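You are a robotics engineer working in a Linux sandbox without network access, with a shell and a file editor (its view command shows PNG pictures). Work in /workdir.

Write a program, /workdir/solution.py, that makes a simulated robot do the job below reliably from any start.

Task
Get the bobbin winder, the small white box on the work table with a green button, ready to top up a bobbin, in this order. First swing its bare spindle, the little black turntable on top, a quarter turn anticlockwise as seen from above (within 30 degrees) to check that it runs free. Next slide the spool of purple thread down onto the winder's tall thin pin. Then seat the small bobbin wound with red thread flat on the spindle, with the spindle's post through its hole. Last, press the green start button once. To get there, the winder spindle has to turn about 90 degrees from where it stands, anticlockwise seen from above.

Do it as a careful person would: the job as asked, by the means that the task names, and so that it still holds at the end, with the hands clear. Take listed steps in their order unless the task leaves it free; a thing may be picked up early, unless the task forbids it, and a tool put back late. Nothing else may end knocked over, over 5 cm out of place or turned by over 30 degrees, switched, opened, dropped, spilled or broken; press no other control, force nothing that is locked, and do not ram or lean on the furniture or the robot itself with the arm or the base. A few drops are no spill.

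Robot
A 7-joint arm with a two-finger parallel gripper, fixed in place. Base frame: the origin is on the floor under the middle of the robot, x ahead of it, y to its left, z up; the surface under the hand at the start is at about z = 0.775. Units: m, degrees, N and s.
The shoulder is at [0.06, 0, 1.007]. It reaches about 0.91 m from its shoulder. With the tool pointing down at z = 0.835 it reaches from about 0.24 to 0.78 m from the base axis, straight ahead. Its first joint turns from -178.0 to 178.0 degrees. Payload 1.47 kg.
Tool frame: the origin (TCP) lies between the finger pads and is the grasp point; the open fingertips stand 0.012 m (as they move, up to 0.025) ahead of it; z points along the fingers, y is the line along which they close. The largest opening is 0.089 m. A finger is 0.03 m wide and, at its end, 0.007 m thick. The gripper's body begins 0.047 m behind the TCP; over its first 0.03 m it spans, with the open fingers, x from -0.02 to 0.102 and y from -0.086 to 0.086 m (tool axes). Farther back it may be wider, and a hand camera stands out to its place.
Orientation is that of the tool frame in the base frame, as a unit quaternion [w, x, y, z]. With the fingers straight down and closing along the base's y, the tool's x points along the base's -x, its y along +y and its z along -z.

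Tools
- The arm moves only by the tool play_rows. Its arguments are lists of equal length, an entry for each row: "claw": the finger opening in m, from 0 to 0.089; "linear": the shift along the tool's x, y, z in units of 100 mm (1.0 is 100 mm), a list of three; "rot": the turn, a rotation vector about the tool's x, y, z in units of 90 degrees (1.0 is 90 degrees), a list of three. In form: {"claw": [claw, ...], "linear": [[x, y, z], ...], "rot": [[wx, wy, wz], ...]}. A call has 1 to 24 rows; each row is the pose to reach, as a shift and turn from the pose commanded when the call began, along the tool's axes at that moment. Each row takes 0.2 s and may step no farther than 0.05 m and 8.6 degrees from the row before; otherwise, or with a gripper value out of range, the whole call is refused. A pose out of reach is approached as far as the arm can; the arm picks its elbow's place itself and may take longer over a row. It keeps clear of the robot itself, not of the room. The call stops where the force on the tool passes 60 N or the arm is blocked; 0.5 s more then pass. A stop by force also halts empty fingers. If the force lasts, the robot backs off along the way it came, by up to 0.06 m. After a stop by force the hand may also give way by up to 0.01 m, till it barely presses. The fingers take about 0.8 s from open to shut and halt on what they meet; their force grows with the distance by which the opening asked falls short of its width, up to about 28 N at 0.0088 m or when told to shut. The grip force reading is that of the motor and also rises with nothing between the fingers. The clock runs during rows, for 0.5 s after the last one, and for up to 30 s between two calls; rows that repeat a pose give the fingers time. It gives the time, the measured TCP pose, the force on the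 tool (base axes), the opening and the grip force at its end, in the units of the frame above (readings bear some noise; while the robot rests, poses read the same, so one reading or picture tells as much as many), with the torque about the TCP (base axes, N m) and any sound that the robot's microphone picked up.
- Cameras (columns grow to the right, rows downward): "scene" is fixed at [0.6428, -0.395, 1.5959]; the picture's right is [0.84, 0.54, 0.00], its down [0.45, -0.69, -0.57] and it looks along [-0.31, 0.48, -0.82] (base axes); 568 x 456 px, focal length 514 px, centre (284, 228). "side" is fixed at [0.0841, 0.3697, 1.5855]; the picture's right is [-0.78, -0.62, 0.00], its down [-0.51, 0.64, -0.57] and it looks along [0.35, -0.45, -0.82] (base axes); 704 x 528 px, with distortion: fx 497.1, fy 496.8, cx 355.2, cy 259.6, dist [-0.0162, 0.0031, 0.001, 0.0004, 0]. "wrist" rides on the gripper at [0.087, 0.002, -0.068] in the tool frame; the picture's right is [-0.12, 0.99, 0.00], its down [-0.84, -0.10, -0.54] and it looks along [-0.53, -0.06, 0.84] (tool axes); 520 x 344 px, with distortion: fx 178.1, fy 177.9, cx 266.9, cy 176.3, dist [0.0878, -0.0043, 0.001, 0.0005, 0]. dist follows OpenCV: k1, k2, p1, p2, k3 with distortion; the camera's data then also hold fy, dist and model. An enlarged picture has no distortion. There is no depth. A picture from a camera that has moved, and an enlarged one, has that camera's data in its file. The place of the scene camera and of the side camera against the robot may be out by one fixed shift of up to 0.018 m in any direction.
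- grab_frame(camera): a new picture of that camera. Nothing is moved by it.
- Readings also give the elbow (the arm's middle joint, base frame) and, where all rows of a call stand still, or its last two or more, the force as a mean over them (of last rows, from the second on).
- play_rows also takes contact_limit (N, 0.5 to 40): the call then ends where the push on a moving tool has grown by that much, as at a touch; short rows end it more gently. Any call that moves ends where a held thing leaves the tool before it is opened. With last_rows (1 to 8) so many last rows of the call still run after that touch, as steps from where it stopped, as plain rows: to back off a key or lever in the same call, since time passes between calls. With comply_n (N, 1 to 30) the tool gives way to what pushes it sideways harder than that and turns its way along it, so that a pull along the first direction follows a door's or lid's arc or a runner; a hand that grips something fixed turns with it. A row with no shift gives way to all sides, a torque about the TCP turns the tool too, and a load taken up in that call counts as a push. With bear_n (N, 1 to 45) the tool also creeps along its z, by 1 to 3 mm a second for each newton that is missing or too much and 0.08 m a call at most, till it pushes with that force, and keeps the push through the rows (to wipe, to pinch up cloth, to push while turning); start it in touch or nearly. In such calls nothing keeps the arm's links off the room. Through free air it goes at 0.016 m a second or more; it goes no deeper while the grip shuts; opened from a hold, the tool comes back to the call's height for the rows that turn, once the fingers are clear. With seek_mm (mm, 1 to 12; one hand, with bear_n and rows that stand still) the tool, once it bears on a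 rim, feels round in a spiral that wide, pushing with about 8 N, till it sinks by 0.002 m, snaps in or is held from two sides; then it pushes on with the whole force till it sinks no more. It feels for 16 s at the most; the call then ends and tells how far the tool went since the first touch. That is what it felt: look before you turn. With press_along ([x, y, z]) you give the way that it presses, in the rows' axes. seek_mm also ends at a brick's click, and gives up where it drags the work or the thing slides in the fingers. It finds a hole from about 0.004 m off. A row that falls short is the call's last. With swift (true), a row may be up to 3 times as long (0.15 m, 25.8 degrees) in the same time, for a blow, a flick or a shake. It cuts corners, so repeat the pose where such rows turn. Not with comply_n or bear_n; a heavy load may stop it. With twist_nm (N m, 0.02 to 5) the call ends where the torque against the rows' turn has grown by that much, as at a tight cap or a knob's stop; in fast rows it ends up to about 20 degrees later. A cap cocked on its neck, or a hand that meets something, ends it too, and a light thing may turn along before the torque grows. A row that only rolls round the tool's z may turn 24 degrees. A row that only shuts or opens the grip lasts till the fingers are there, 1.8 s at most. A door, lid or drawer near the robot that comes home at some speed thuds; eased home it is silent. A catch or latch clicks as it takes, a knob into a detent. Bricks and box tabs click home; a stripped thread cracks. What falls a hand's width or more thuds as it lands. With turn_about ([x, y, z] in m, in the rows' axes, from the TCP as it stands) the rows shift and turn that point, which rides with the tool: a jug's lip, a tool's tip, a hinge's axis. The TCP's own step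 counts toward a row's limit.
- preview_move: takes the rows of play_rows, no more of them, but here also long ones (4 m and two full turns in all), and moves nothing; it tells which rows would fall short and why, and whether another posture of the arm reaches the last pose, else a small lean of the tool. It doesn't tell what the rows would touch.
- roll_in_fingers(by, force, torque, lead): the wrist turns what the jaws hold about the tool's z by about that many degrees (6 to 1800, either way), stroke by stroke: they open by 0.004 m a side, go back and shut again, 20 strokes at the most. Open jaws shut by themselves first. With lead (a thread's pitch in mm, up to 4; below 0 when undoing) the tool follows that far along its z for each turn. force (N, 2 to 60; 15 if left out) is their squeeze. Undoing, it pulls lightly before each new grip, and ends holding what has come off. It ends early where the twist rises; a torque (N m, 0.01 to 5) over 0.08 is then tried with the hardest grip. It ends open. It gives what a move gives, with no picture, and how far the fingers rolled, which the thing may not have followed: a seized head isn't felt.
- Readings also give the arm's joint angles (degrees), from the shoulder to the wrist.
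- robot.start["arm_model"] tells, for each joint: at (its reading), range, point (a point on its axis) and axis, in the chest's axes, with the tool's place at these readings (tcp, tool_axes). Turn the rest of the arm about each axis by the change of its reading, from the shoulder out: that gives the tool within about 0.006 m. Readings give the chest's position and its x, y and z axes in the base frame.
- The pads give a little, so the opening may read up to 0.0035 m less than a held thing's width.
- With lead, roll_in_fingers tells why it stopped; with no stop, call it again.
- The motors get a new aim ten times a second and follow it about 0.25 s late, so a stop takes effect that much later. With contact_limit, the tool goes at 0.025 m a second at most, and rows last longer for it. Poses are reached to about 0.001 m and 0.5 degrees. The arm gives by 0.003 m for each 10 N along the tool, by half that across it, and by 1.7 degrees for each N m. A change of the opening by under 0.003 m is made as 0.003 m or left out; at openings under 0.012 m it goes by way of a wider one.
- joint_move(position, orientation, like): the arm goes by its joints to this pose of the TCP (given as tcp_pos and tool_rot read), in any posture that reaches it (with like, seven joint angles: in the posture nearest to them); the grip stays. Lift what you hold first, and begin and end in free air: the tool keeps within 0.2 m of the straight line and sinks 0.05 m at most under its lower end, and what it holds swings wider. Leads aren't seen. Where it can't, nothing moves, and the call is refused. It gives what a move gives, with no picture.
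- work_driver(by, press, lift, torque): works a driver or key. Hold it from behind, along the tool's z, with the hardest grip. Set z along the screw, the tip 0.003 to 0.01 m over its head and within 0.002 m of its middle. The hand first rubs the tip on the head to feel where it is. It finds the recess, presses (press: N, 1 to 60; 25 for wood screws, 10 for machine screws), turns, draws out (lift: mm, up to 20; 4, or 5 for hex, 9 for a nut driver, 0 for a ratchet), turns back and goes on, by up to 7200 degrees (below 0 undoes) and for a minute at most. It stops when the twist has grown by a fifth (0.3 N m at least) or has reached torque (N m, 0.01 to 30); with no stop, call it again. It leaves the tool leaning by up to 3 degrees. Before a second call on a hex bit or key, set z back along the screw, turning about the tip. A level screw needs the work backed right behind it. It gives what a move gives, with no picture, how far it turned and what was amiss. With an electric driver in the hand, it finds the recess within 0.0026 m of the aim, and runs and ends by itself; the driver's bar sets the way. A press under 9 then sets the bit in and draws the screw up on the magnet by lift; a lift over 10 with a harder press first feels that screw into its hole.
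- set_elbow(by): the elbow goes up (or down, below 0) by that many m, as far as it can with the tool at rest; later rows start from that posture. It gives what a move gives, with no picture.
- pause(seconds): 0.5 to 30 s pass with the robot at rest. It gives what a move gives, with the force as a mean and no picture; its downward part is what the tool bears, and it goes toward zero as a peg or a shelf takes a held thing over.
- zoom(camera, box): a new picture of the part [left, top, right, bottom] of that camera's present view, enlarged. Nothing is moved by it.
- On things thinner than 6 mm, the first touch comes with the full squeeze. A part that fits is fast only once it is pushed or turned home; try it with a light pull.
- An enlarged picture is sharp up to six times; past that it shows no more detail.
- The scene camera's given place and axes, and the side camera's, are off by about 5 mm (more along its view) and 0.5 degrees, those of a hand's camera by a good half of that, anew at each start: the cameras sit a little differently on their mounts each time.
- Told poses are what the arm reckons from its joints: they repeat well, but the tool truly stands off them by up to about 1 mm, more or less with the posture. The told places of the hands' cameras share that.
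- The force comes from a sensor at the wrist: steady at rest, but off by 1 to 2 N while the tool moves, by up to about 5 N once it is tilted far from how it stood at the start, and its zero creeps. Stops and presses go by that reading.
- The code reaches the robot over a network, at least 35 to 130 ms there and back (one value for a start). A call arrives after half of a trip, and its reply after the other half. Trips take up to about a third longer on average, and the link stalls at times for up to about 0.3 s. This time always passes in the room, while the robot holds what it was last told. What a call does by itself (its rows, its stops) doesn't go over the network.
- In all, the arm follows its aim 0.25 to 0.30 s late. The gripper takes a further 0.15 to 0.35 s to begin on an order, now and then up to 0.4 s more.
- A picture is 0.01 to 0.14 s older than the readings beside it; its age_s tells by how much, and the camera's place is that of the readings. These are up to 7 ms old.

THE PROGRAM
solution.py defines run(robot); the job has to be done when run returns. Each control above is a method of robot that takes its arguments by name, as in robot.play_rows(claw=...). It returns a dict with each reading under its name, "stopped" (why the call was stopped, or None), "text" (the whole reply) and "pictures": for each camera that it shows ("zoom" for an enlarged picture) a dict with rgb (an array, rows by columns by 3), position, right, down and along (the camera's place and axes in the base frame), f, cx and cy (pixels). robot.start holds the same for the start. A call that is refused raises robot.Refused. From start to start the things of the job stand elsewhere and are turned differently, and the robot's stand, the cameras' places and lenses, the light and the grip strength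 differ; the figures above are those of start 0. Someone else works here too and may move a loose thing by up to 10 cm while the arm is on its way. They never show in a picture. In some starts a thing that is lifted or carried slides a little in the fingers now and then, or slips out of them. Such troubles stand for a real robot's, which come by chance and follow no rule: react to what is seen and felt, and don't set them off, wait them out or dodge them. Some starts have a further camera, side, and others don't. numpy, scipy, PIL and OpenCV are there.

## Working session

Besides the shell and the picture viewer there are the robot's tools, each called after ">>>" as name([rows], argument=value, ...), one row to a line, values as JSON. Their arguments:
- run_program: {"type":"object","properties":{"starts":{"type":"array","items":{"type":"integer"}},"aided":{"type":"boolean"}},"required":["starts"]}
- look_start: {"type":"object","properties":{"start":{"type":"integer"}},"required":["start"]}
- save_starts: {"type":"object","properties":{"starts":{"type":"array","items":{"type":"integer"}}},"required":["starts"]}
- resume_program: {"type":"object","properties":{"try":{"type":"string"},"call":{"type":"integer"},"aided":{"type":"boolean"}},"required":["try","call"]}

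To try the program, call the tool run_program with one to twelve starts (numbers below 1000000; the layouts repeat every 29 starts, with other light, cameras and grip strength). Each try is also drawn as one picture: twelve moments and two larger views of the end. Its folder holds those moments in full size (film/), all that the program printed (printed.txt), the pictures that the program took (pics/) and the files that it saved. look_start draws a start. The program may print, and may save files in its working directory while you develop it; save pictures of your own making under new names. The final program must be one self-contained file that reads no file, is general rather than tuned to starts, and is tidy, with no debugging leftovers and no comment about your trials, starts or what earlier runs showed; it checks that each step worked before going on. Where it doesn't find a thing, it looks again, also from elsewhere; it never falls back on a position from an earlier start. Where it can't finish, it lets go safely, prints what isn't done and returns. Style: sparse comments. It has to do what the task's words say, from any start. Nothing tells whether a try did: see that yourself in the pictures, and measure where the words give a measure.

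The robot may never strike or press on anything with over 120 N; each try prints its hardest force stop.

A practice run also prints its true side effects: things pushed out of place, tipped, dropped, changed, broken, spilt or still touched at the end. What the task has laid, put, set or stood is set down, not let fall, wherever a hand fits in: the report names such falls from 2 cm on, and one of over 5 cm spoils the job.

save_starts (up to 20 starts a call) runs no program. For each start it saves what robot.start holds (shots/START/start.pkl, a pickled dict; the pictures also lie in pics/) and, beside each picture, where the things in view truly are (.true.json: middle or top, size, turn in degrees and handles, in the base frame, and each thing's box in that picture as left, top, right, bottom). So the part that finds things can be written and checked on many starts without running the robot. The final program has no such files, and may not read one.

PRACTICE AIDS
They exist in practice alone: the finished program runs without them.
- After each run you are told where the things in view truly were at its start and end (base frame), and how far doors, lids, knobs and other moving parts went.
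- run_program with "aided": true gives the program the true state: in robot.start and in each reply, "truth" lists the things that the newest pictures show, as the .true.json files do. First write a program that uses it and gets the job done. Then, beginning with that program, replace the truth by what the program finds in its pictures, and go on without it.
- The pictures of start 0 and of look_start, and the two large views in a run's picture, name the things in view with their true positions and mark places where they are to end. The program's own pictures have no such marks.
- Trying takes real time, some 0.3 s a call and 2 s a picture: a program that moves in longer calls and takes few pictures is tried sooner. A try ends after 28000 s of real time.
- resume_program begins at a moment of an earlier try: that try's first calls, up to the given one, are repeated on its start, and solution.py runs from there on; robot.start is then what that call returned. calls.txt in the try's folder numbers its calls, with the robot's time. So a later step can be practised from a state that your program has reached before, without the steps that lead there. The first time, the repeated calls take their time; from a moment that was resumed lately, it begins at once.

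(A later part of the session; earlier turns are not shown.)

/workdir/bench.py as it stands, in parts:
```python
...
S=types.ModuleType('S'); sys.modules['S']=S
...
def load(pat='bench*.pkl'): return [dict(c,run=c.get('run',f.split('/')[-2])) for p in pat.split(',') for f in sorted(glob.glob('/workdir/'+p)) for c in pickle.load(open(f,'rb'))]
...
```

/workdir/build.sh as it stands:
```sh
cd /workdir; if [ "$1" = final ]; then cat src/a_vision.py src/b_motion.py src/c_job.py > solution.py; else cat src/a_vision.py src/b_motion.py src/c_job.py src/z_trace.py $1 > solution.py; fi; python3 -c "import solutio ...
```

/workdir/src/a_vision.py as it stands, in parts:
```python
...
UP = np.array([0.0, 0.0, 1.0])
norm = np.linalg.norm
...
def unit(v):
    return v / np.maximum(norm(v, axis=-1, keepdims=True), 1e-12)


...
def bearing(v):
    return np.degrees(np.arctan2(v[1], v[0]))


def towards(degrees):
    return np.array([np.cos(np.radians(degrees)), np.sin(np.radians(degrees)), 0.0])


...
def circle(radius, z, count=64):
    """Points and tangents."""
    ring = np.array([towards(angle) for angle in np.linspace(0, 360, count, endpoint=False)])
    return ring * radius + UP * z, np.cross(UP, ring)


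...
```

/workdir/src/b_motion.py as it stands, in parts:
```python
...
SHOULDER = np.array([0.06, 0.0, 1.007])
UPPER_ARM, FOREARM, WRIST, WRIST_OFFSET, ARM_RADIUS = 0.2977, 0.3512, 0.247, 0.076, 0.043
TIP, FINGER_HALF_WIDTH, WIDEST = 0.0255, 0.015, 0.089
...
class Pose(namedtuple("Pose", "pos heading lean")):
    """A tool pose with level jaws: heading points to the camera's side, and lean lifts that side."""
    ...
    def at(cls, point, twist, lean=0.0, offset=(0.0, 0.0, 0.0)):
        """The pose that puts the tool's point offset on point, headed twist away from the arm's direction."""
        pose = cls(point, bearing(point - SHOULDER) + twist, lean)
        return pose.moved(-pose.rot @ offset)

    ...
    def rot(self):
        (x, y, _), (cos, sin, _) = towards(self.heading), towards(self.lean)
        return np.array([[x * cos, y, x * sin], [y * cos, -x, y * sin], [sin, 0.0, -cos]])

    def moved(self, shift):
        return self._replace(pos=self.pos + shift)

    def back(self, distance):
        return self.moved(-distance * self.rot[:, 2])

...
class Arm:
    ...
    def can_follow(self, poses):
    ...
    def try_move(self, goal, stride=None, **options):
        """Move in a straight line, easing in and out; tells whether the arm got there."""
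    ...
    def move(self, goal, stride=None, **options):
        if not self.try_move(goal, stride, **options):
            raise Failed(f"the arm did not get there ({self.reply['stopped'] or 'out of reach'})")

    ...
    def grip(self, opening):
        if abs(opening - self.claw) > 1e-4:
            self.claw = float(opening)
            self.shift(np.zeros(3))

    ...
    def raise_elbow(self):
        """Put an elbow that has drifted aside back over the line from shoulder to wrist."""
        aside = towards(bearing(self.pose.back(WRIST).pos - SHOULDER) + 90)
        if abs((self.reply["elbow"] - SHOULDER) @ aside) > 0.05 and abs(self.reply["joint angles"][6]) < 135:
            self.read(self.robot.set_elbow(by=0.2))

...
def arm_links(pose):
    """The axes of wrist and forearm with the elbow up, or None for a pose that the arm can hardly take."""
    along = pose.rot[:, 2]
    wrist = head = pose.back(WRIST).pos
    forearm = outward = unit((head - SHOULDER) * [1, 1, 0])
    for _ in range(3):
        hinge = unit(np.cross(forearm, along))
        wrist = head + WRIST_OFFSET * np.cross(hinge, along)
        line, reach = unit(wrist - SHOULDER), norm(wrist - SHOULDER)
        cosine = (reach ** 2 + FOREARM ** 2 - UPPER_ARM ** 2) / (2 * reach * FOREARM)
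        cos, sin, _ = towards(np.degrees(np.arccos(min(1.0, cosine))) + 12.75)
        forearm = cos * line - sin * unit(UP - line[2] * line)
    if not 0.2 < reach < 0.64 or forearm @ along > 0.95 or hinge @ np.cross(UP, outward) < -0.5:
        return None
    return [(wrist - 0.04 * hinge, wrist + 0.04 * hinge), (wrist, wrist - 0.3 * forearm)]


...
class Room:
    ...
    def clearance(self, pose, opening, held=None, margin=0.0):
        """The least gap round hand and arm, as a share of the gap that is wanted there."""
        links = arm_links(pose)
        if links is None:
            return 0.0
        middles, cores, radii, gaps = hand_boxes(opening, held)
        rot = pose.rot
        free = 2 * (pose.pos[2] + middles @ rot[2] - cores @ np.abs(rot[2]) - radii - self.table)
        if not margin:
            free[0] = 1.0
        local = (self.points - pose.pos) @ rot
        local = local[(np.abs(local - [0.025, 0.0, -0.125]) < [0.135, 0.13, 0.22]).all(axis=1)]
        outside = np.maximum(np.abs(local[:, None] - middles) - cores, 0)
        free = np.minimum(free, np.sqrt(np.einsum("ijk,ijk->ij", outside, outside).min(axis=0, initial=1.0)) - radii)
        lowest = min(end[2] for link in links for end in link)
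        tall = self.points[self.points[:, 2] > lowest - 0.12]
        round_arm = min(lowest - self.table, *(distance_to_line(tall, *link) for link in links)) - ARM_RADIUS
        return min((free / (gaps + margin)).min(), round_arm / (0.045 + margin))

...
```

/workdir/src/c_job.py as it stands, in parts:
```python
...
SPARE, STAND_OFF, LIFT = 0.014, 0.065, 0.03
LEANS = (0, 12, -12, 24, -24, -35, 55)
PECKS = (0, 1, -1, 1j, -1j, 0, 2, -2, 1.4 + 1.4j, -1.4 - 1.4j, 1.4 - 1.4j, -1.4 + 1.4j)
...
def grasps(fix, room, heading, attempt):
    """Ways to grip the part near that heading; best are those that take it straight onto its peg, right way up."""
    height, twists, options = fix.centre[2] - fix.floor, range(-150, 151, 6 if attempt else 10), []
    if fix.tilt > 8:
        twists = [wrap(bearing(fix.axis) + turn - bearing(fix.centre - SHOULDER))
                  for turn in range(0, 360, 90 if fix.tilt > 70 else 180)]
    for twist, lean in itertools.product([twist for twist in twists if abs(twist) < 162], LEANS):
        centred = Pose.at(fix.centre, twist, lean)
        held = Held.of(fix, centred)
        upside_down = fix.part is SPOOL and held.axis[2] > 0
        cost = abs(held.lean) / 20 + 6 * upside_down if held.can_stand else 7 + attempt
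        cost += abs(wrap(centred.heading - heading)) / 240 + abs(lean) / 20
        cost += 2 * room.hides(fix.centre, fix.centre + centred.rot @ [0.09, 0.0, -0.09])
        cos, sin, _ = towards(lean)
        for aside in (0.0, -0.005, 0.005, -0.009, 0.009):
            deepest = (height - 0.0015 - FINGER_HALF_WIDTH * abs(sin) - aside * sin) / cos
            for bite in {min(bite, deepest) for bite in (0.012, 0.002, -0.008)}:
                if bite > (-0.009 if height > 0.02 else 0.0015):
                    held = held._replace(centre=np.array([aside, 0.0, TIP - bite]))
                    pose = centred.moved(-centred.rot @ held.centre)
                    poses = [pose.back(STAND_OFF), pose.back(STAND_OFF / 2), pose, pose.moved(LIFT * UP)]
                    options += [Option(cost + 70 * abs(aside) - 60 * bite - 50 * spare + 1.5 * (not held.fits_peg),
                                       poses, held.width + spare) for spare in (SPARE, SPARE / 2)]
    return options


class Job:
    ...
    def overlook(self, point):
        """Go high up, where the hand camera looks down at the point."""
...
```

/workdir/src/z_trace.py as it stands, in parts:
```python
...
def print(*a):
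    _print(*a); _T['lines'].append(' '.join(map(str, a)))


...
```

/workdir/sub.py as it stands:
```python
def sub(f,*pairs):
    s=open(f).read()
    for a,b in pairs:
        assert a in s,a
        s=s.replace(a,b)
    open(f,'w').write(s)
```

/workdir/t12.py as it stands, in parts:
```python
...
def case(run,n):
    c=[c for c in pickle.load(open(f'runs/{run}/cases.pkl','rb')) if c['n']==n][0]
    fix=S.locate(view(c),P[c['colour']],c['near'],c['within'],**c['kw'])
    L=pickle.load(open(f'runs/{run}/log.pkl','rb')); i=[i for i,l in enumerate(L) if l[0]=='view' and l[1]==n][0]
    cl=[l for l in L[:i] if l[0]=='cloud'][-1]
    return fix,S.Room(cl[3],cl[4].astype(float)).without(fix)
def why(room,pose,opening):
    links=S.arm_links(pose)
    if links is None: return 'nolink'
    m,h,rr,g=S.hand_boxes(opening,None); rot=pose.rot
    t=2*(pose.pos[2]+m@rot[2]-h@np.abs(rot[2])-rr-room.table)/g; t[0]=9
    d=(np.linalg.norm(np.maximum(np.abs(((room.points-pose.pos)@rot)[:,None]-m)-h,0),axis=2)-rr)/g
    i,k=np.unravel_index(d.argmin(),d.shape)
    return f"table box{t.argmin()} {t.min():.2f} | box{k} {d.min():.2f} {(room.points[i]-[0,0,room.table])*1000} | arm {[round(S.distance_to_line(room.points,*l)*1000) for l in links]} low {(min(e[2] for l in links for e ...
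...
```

```bash
cd /workdir && grep "~ spindle\|> push_down\|< push_down\|set_aside" runs/022_start72/trace.txt | awk '{if($2=="~"){v=$4; if(v-p>1.5||p-v>1.5){printf "%s:%s(b%s) ",$1,v,$7;p=v}} else if($1>600) printf "[%s %s] ",$1,$2}'; echo; for r in 021_start30 019_start3 021_start5 017_start7 017_start14 022_start70 014_start1 014_start10; do echo $r; awk '/put_on red/{p=1} p' runs/$r/trace.txt | grep "~ spindle\| \. " | awk '{gsub(/[\[\]]/," "); if($2=="~"){s=$4;b=$7} else if(s && $3<0 && n++<15) printf "%s(%s,%s,%s)=%s/%s ",$6,$7,$8,$9,s,b}'; echo; done
```

```text
74:90.5(b-47.0) 487:65.7(b83.0) 488:60.4(b83.0) 490:79.5(b100.0) 607:84.6(b100.0) 609:116.3(b128.0) [635 >] [650 <] [658 >] [670 <] [673 >] [682 <] [698 >] [706 <] [719 >] [729 <] 740:118.0(b113.0) [745 >] [767 <] [778 >] [791 <] 
021_start30
828.4(-0.2,-0.1,0.2)=90.3/-24.0 826.8(-0.7,-0.3,1.3)=90.2/-24.0 825.2(-0.7,-0.3,1.7)=88.3/-24.0 822.6(-0.9,-0.5,1.9)=88.1/-24.0 820.(-0.6,-1.3,1.9)=82.5/-24.0 817.7(-0.4,-0.9,2.2)=80.8/-24.0 817.7(-2.3,0.,5.4)=80.7/-24.0 817.6(-4.2,0.6,9.1)=80.8/-24.0 819.(0.2,-0.,0.)=80.9/-24.0 818.(-0.,-0.,-0.)=80.9/-24.0 817.1(0.,-0.1,0.1)=80.9/-24.0 815.5(0.1,0.1,0.5)=80.9/-24.0 814.7(0.2,-0.,0.8)=80.9/-24.0 813.1(-0.,-0.2,1.2)=80.9/-24.0 812.9(-0.3,-0.,2.1)=80.9/-24.0 
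019_start3
826.9(-2.5,1.,6.4)=90.2/-179.0 826.4(-3.8,0.8,9.1)=89.9/-179.0 825.1(-5.4,1.4,11.9)=89.3/-179.0 824.5(-6.5,1.4,13.4)=88.6/-179.0 821.2(-6.3,1.8,12.1)=86.2/-179.0 818.7(-6.6,1.5,12.2)=84.5/-179.0 817.(-6.8,1.6,12.3)=83.9/-179.0 816.9(-8.9,1.9,16.4)=84.0/-179.0 816.9(-0.1,1.1,0.3)=83.3/-179.0 816.9(-0.8,0.6,-0.1)=83.3/-179.0 817.9(-0.3,0.1,-0.5)=83.3/-179.0 817.1(-0.6,0.4,-0.6)=83.3/-179.0 816.1(-0.6,0.6,-0.7)=83.3/-179.0 815.(-0.7,0.6,-0.8)=83.3/-179.0 814.6(-0.6,0.7,0.3)=83.3/-179.0 
021_start5
838.4(0.4,-0.4,-0.4)=97.9/-141.0 837.3(0.1,-0.3,1.1)=96.6/-141.0 834.7(-0.2,-0.3,2.2)=96.7/-141.0 832.5(0.2,-0.2,2.1)=96.7/-141.0 830.3(0.4,-0.1,2.5)=96.6/-141.0 828.5(-0.1,0.3,2.)=97.4/-141.0 827.5(-1.3,0.3,4.6)=97.3/-141.0 827.4(-2.9,0.3,7.4)=97.3/-141.0 827.1(0.3,-0.5,-0.2)=97.3/-141.0 825.8(0.2,-0.4,-0.3)=97.3/-141.0 825.(0.4,-0.4,-0.4)=97.3/-141.0 824.5(-0.1,-0.6,1.5)=97.3/-141.0 824.2(-1.,-0.6,3.1)=97.3/-141.0 823.5(-1.7,-0.6,4.6)=97.3/-141.0 822.5(-2.4,-0.3,6.)=97.3/-141.0 
017_start7
822.3(-1.7,-0.4,3.1)=91.0/136.0 821.6(-3.,-0.7,5.6)=95.1/136.0 821.1(-4.5,-0.4,7.9)=95.8/136.0 820.4(-6.,-0.4,10.4)=96.3/136.0 819.7(-7.3,-0.4,12.6)=96.7/136.0 816.6(-7.7,-0.6,12.8)=100.1/136.0 814.5(-7.6,-0.4,12.)=102.5/136.0 812.1(-8.1,-0.4,12.6)=104.8/136.0 811.6(-8.8,-0.3,14.3)=104.6/136.0 811.6(-10.9,-0.3,18.1)=104.7/136.0 815.8(-0.5,-0.3,-0.3)=104.4/136.0 814.8(-0.5,-0.,-0.2)=104.4/136.0 812.9(-0.4,-0.3,-0.1)=104.4/136.0 812.3(-0.3,-0.2,0.5)=104.4/136.0 812.3(-0.8,-0.1,2.2)=104.4/136.0 
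017_start14
819.8(-1.1,-0.8,3.3)=89.8/-60.0 819.4(-0.5,-0.3,4.6)=89.6/-60.0 818.6(-1.2,-1.4,6.5)=89.0/-60.0 817.7(-2.,-2.,9.)=88.3/-60.0 817.2(-3.,-2.2,10.6)=87.9/-60.0 814.9(-3.5,-2.5,10.4)=86.2/-60.0 812.4(-3.4,-2.3,10.)=84.7/-60.0 810.3(-3.1,-2.1,9.9)=83.6/-60.0 809.2(-3.4,-2.6,11.1)=83.4/-60.0 809.2(-4.6,-4.,13.8)=83.4/-60.0 809.1(1.2,1.8,2.)=83.6/-60.0 809.1(0.4,0.6,0.5)=84.1/-60.0 809.1(0.2,0.1,0.2)=84.1/-60.0 813.1(-0.,-0.1,-0.3)=84.1/-60.0 811.4(-0.1,-0.1,-0.)=84.1/-60.0 
022_start70
821.9(-1.1,-2.3,7.2)=90.6/-34.0 821.4(-0.7,-1.8,8.6)=90.8/-34.0 820.3(-1.2,-2.9,10.2)=91.2/-34.0 817.8(-2.1,-2.5,10.2)=93.3/-34.0 816.(-1.8,-3.3,10.2)=93.4/-34.0 813.4(-1.9,-2.4,10.1)=94.9/-34.0 812.9(-2.3,-3.8,11.6)=94.6/-34.0 812.8(-3.9,-4.4,14.8)=94.7/-33.0 812.9(0.,-0.8,3.)=94.5/-34.0 812.9(0.5,-0.1,-1.5)=94.5/-34.0 816.(0.2,-0.5,0.3)=94.5/-34.0 815.(0.3,-0.5,0.3)=94.5/-34.0 813.6(0.3,-0.3,0.4)=94.5/-34.0 812.4(0.3,-0.6,1.3)=94.5/-34.0 812.(0.1,-0.8,2.2)=94.5/-34.0 
014_start1
825.4(-1.9,-0.6,7.)=89.6/-1.0 822.3(-2.1,-0.4,6.9)=90.0/-1.0 820.2(-1.9,-0.4,6.8)=89.9/-1.0 817.9(-1.8,-0.5,6.9)=89.7/-1.0 817.8(-4.,0.6,9.9)=89.8/-1.0 817.5(-0.3,0.1,0.4)=89.8/-1.0 816.2(-0.4,0.1,0.4)=89.8/-1.0 815.1(-0.4,0.1,0.4)=89.8/-1.0 814.5(-0.1,-0.,0.9)=89.8/-1.0 812.9(-0.4,0.1,1.2)=89.8/-1.0 812.5(-0.5,0.1,1.5)=89.8/-1.0 811.9(-1.6,0.3,3.5)=89.8/-1.0 811.9(-2.,0.4,4.4)=89.8/-1.0 
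014_start10
821.5(-3.2,0.2,6.5)=90.2/171.0 820.5(-1.9,-0.1,7.5)=90.3/171.0 818.7(-3.8,-0.,9.5)=90.5/171.0 816.2(-4.4,0.3,8.6)=90.5/171.0 814.3(-3.8,-0.4,8.7)=90.2/171.0 812.1(-4.1,0.9,9.4)=91.1/171.0 812.1(-6.2,-0.2,13.2)=91.1/171.0 812.1(0.,-0.2,0.3)=91.4/171.0 812.7(-0.1,-0.1,-0.2)=91.4/171.0 811.8(0.1,-0.1,-0.1)=91.4/171.0 810.8(0.1,-0.1,-0.1)=91.4/171.0 809.6(-0.,-0.3,-0.)=91.4/171.0 809.5(-0.4,-0.2,1.9)=91.4/171.0 808.7(-1.1,0.1,3.7)=91.4/171.0 808.(-1.7,0.3,4.8)=91.4/171.0 
```

```bash
cd /workdir && cat > t19.py <<'E'
from t12 import *
fix,room=case(sys.argv[1],int(sys.argv[2])); print(fix.centre*1000,room.table); best={}
for o in S.grasps(fix,room,0,0):
    cs=[room.clearance(p,o.opening) for p in o.poses]; r=min(cs); k=(round(o.poses[0].heading),o.poses[0].lean)
    if r==0: r=-.01
    if k not in best or r>best[k][0]: best[k]=(r,o,int(np.argmin(cs)))
for k,(r,o,i) in sorted(best.items(),key=lambda x:-x[1][0])[:12]:
    print('  ',k,f'{o.cost:.1f} {r:.2f}',i,why(room,o.poses[i],o.opening))
E
timeout 300 python3 t19.py 022_start68 114; python3 - <<'E'
import pickle,cv2,numpy as np
D=pickle.load(open('/workdir/runs/022_start68/drawn.pkl','rb'))
L=pickle.load(open('/workdir/runs/022_start68/log.pkl','rb'))
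i=[i for i,l in enumerate(L) if l[0]=='view' and l[1]==114][0]; cl=[l for l in L[:i] if l[0]=='cloud'][-1]
JET=cv2.applyColorMap(np.arange(256,dtype=np.uint8)[None],cv2.COLORMAP_JET)[0].tolist()
im=np.zeros((516,780,3),np.uint8); p=cl[4]; p=p[np.argsort(p[:,2])]
for q in p:
    u=(q[:2]-[.541,.15])*[2000,-2000]+[390,258]; cv2.circle(im,tuple(u.astype(int)),3,JET[int(np.clip((q[2]-cl[3])/.32*255,0,255))],-1)
cv2.circle(im,(390,258),20,(255,255,255),1)
r=lambda n:cv2.resize(cv2.imdecode(D[n],1),(780,516))
cv2.imwrite('/workdir/pics/m.png',np.vstack([np.hstack([r(101),r(104)]),np.hstack([r(113),im])]))
E
```

```text
[541.2 149.2 741.8] 0.7353167702654929
   (-133, -12) 1.3 -0.01 2 table box1 4.25 | box0 0.00 [565.1 140.8  11.6] | arm [109, 125] low 255
   (-133, -24) 2.8 -0.01 0 nolink
   (-123, -12) 1.2 -0.01 2 table box1 4.25 | box0 0.00 [564.7 143.9  12.1] | arm [100, 120] low 256
   (-123, -24) 2.7 -0.01 2 nolink
   (-113, -12) 1.2 -0.01 2 table box1 4.25 | box0 0.00 [564.7 143.9  12.1] | arm [91, 114] low 259
   (-113, -24) 2.7 -0.01 2 table box1 3.94 | box1 0.00 [565.4 129.3  10.1] | arm [95, 133] low 244
   (-103, -12) 1.2 -0.01 2 table box1 4.25 | box1 0.00 [565.2 133.5  11.1] | arm [83, 108] low 261
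   (-103, -24) 2.6 -0.01 2 table box1 3.94 | box8 0.00 [520.9  24.6  71.6] | arm [87, 126] low 249
   (-93, -24) 4.6 -0.01 2 table box1 3.94 | box8 0.00 [529.6  12.4  60. ] | arm [82, 120] low 253
   (-63, 24) 2.4 -0.01 2 table box1 3.94 | box1 0.00 [562.4 168.8  13.2] | arm [54, 85] low 257
   (-53, 24) 2.4 -0.01 2 table box1 3.94 | box1 0.00 [562.4 168.8  13.2] | arm [67, 98] low 253
   (-43, 24) 2.4 -0.01 2 table box1 3.94 | box0 0.00 [564.6 151.2  12.1] | arm [80, 110] low 249
```

View /workdir/pics/m.png

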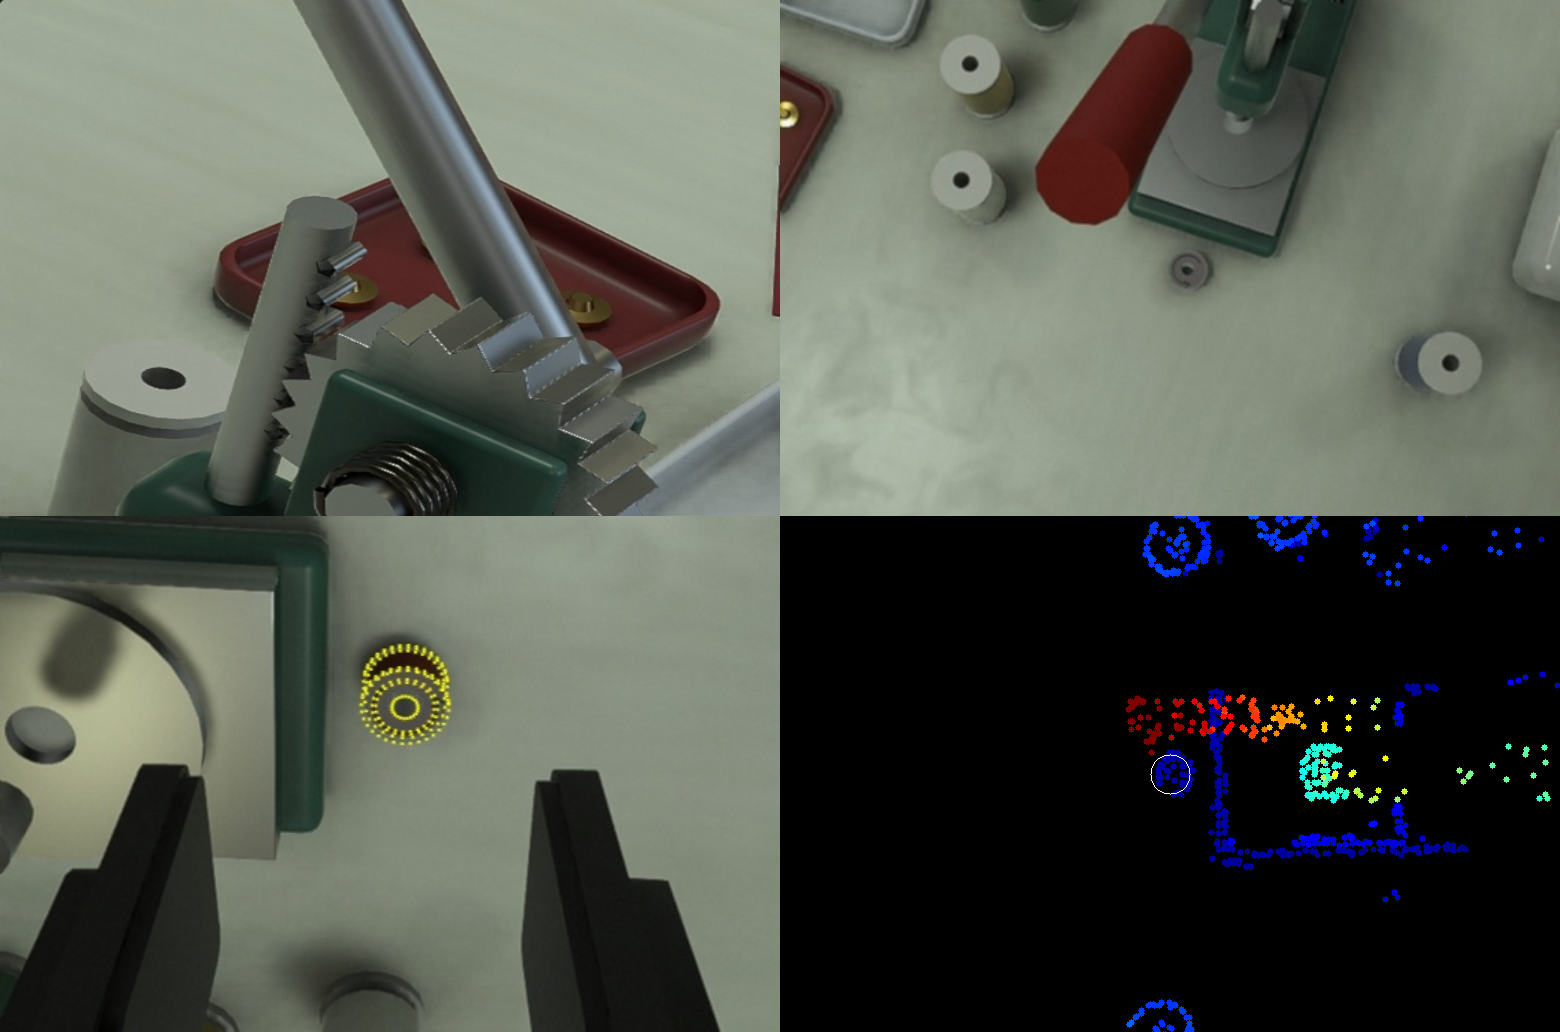

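```bash
cd /workdir && cat > t20.py <<'E'
from t12 import *
fix,room=case('022_start68',114)
for h,l in [(h,l) for h in (0,20,40) for l in (12,18,24,30)]+[(h,-l) for h in (167,179,-148,-160) for l in (12,18,24,30)]:
    p=S.Pose(fix.centre,h,l); p=p.moved(-p.rot@np.array([-0.009*np.sign(l),0,S.TIP-.002]))
    print(h,l,why(room,p,.028),'||',why(room,p.back(.065),.028)[17:])
E
timeout 300 python3 t20.py | sed 's/ \+/ /g'
```

```text
0 12 nolink || box7 0.00 [617.6 148.3 177.6] | arm [122, 122] low 319
0 18 nolink || 
0 24 nolink || 
0 30 nolink || 
20 12 nolink || box8 0.00 [590.7 173.3 220.2] | arm [123, 127] low 320
20 18 nolink || 
20 24 nolink || 
20 30 nolink || 
40 12 nolink || box8 0.00 [590.7 173.3 220.2] | arm [112, 124] low 319
40 18 nolink || box8 0.00 [590.7 173.3 220.2] | arm [133, 151] low 303
40 24 nolink || 
40 30 nolink || 
167 -12 table box1 4.76 | box0 0.00 [562.4 165.2 10.5] | arm [120, 120] low 256 || box9 -0.16 [521.9 172.4 325.8] | arm [115, 115] low 319
167 -18 nolink || box9 1.16 [520.5 182.2 320.3] | arm [132, 139] low 305
167 -24 nolink || 
167 -30 nolink || 
179 -12 nolink || box9 0.11 [521.9 172.4 325.8] | arm [122, 122] low 319
179 -18 nolink || 
179 -24 nolink || 
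179 -30 nolink || 
-148 -12 nolink || box9 0.70 [531.7 160.9 325.4] | arm [117, 126] low 319
-148 -18 nolink || 
-148 -24 nolink || 
-148 -30 nolink || 
-160 -12 nolink || box9 0.56 [531.7 160.9 325.4] | arm [123, 127] low 320
-160 -18 nolink || 
-160 -24 nolink || 
-160 -30 nolink || 
```

```bash
cd /workdir && cat > x_sing.py <<'E'

def _old_run(robot):
    job = Job(robot); arm = job.arm; job.table = 0.739
    p = np.array([0.478, 0.29, 0.755])
    for twist, lean in ((162, -18), (162, -24), (150, -24), (-150, -24), (-130, -24), (162, -32), (0, 24), (30, 24)):
        job.overlook(p); arm.grip(0.03)
        pose = Pose.at(p, twist, lean, (0, 0, TIP))
        arm.move(Pose.at(p + 0.11 * UP - 0.1 * towards(bearing(p)), twist, 0)); arm.raise_elbow()
        out = [arm.can_follow([pose.back(0.065), pose, pose.moved(0.03 * UP)])]
        for q in (pose.back(0.065), pose, pose.back(0.065), Pose.at(p + 0.11 * UP - 0.1 * towards(bearing(p)), twist, 0)):
            ok = arm.try_move(q, 0.015); out.append(f"{'' if ok else 'X'}{np.round(arm.reply['joint angles']).astype(int).tolist()}")
        print(twist, lean, *out)
E
bash build.sh x_sing.py
```

```text
1408 solution.py
```

>>> run_program(starts=[69], aided=true)

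```text
start 69: the program ran to its end; ended at 238 s after 92 calls; force stops 0; side effects: none; picture: runs/024_start69/film.png
truly, at the start (base frame, m): winder spindle middle [0.554, 0.439, 0.786], turned to -0.0 degrees (shut 0.0, open 360.0); thread spool middle [0.239, 0.576, 0.766], turned -174.0 degrees; winder spool pin top [0.62, 0.371, 0.784], turned -136.0 degrees; wound bobbin middle [0.399, 0.492, 0.745], turned 29.0 degrees; winder bobbin seat top [0.554, 0.439, 0.786], turned -136.0 degrees; winder start button middle [0.566, 0.388, 0.787], slid to -0.0 (shut 0.0, open 0.003); snap stud middle [0.164, 0.652, 0.745], turned -118.0 degrees; snap stud middle [0.194, 0.636, 0.745], turned -118.0 degrees; snap press lever middle [0.385, 0.571, 0.968], turned to -0.0 degrees (shut 0.0, open 50.0); stud dish middle [0.187, 0.659, 0.745], turned -118.0 degrees; snap stud middle [0.18, 0.681, 0.745], turned -118.0 degrees; thread spool middle [0.278, 0.603, 0.766], turned -107.0 degrees; snap stud middle [0.209, 0.666, 0.745], turned -118.0 degrees; card blank middle [0.115, 0.767, 0.739], turned -159.0 degrees; thread spool middle [0.307, 0.652, 0.766], turned -145.0 degrees; press ram middle [0.412, 0.573, 0.86], slid to -0.0 (shut 0.0, open 0.024)
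truly, at the end (base frame, m): winder spindle middle [0.554, 0.439, 0.786], turned to -0.0 degrees (shut 0.0, open 360.0); thread spool middle [0.239, 0.576, 0.766], turned -174.0 degrees; winder spool pin top [0.62, 0.371, 0.784], turned -136.0 degrees; wound bobbin middle [0.399, 0.492, 0.745], turned 29.0 degrees; winder bobbin seat top [0.554, 0.439, 0.786], turned -136.0 degrees; winder start button middle [0.566, 0.388, 0.787], slid to -0.0 (shut 0.0, open 0.003); lid middle [0.52, 0.11, 0.855], turned -137.0 degrees; bead jar middle [0.52, 0.11, 0.813], turned -137.0 degrees; thread spool middle [0.441, 0.42, 0.766], turned 83.0 degrees; bobbin winder plug middle [0.652, 0.18, 0.804], turned 134.0 degrees; bobbin winder middle [0.586, 0.407, 0.784], turned -136.0 degrees; press ram middle [0.412, 0.573, 0.86], slid to -0.0 (shut 0.0, open 0.024); bobbin winder cord middle [0.719, 0.29, 0.781]; snap press lever middle [0.385, 0.571, 0.968], turned to -0.0 degrees (shut 0.0, open 50.0); thread spool middle [0.278, 0.603, 0.766], turned -107.0 degrees; cream hoop middle [0.701, -0.01, 0.775], turned -74.0 degrees
truly, parts that move: winder spindle turns from 0 (shut) to 360 (open) degrees: -0 at the start, -0 to -0 on the way, -0 at the end; winder start button slides from 0 (shut) to 3 (open) mm: -0 at the start, -0 to -0 on the way, -0 at the end; snap press lever turns from 0 (shut) to 50 (open) degrees: -0 at the start, -0 to -0 on the way, -0 at the end; press ram slides from 0 (shut) to 24 (open) mm: -0 at the start, -0 to -0 on the way, -0 at the end
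162 -18 True [82, 8, -45, 140, -4, 18, -154] [62, 20, -24, 137, 7, 8, -163] [67, 6, -30, 140, -10, 18, -150] [65, -4, -30, 139, -3, 44, -160]
162 -24 True [64, 5, -29, 145, -30, 10, -132] [60, 20, -26, 140, -23, -1, -137] [68, 5, -34, 145, -32, 10, -130] [66, -3, -30, 139, -2, 44, -161]
150 -24 True [66, 6, -28, 141, -38, 17, -112] [66, 21, -31, 138, -32, 5, -114] [71, 6, -33, 141, -36, 17, -112] [67, -4, -31, 139, -2, 44, -148]
-150 -24 True [10, 6, 22, 141, 38, 17, 111] [11, 19, 24, 136, 43, 7, 106] [11, 6, 21, 141, 40, 18, 110] [15, -3, 21, 139, 2, 44, 149]
-130 -24 True [9, 9, 18, 134, 37, 30, 90] [13, 20, 18, 131, 42, 21, 86] [12, 9, 15, 134, 38, 30, 89] [19, -3, 16, 138, 2, 44, 129]
162 -32 True [64, 5, -33, 144, -80, 5, -86] [57, 22, -28, 128, -114, -1, -48] [75, 6, -44, 144, -81, 4, -84] [75, -3, -39, 138, -3, 45, -160]
0 24 True [43, 4, -8, 148, 2, 5, -1] [36, 18, 1, 142, 11, -4, -9] [45, 4, -10, 148, 4, 4, -3] [45, -3, -10, 138, -1, 45, 1]
30 24 True [51, 6, -19, 140, 46, 20, -74] [52, 19, -16, 133, 68, 18, -91] [54, 6, -22, 140, 48, 20, -76] [58, -3, -22, 139, -2, 44, -28]
END calls 92 pictures 0
```

```bash
cd /workdir && rm -rf src_v3 && cp -r src src_v3 && python3 - <<'E'
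from sub import sub
sub('src/b_motion.py',('''    """The axes of wrist and forearm with the elbow up, or None for a pose that the arm can hardly take."""
    along = pose.rot[:, 2]
    wrist = head = pose.back(WRIST).pos
    forearm = outward = unit((head - SHOULDER) * [1, 1, 0])
    for _ in range(3):
        hinge = unit(np.cross(forearm, along))
''','''    """The axes of wrist and forearm with the elbow up, and how surely the arm takes that posture."""
    along = pose.rot[:, 2]
    head = pose.back(WRIST).pos
    forearm = unit((head - SHOULDER) * [1, 1, 0])
    left = np.cross(UP, forearm)
    for _ in range(3):
        bend = np.cross(forearm, along)
        hinge = unit(bend + 0.15 * left)
'''),('''    if not 0.2 < reach < 0.64 or forearm @ along > 0.95 or hinge @ np.cross(UP, outward) < -0.5:
        return None
    return [(wrist - 0.04 * hinge, wrist + 0.04 * hinge), (wrist, wrist - 0.3 * forearm)]
''','''    links = [(wrist - 0.04 * hinge, wrist + 0.04 * hinge), (wrist, wrist - 0.3 * forearm)]
    if not 0.2 < reach < 0.64 or bend @ left < -0.1 - 0.3 * norm(bend):
        return links, 0.0
    return links, 0.6 if norm(bend) < 0.3 else np.inf
'''),('''        links = arm_links(pose)
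        if links is None:
            return 0.0
''','''        links, sureness = arm_links(pose)
        if not sureness:
            return 0.0
'''),('''round_arm / (0.045 + margin))''','''round_arm / (0.045 + margin), sureness)'''))
sub('src/c_job.py',('''    height, twists, options = fix.centre[2] - fix.floor, range(-150, 151, 6 if attempt else 10), []
''','''    height, options = fix.centre[2] - fix.floor, []
    twists = range(-161, 162, 7) if attempt else range(-150, 151, 10)
'''),('LEANS = (0, 12, -12, 24, -24, -35, 55)','LEANS = (0, 12, -12, 18, -18, 24, -24, -35, 55)'))
sub('t12.py',('''    links=S.arm_links(pose)
    if links is None: return 'nolink\'''','''    links,su=S.arm_links(pose)
    if not su: return 'nolink\''''))
sub('t19.py',('grasps(fix,room,0,0)','grasps(fix,room,0,1)'),('[:12]','[:6]'))
E
for n in 114 145; do timeout 280 python3 t19.py 022_start68 $n; done
```

```text
[541.2 149.2 741.8] 0.7353167702654929
   (164, -24) 3.3 0.18 2 table box1 4.02 | box0 0.18 [564.4 160.9  12.1] | arm [134, 152] low 236
   (178, -12) 1.5 0.01 3 table box0 9.00 | box9 0.01 [521.9 172.4 325.8] | arm [119, 119] low 285
   (136, -18) 2.2 -0.00 3 table box0 9.00 | box9 -0.00 [521.3 186.3 317.9] | arm [84, 98] low 286
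   (-88, -24) 4.9 -0.00 2 table box1 3.94 | box3 -0.00 [609.9 139.4  68.1] | arm [84, 122] low 256
   (80, 12) 1.3 -0.00 2 table box1 4.25 | box3 -0.00 [609.9 139.4  68.1] | arm [83, 107] low 263
   (-144, -12) 1.3 -0.01 2 table box1 4.25 | box0 0.00 [564.9 136.6  12.1] | arm [121, 131] low 255
[541.4 149.2 741.7] 0.7353167702654929
   (178, -12) 1.5 0.00 3 table box0 9.00 | box9 0.00 [521.9 172.4 325.8] | arm [119, 119] low 285
   (87, 12) 1.5 -0.01 3 table box0 9.00 | box3 -0.01 [610.2 139.5 100. ] | arm [71, 97] low 295
   (136, -18) 2.1 -0.01 3 table box0 9.00 | box9 -0.01 [521.3 186.3 317.9] | arm [84, 96] low 285
   (-144, -12) 1.3 -0.01 2 table box1 4.39 | box0 0.00 [562.2 135.3  11.5] | arm [118, 131] low 255
   (-144, -18) 2.2 -0.01 2 table box1 4.08 | box0 0.00 [562.2 135.3  11.5] | arm [133, 150] low 242
   (-144, -24) 2.8 -0.01 2 table box1 3.91 | box0 0.00 [562.2 135.3  11.5] | arm [151, 171] low 228
```

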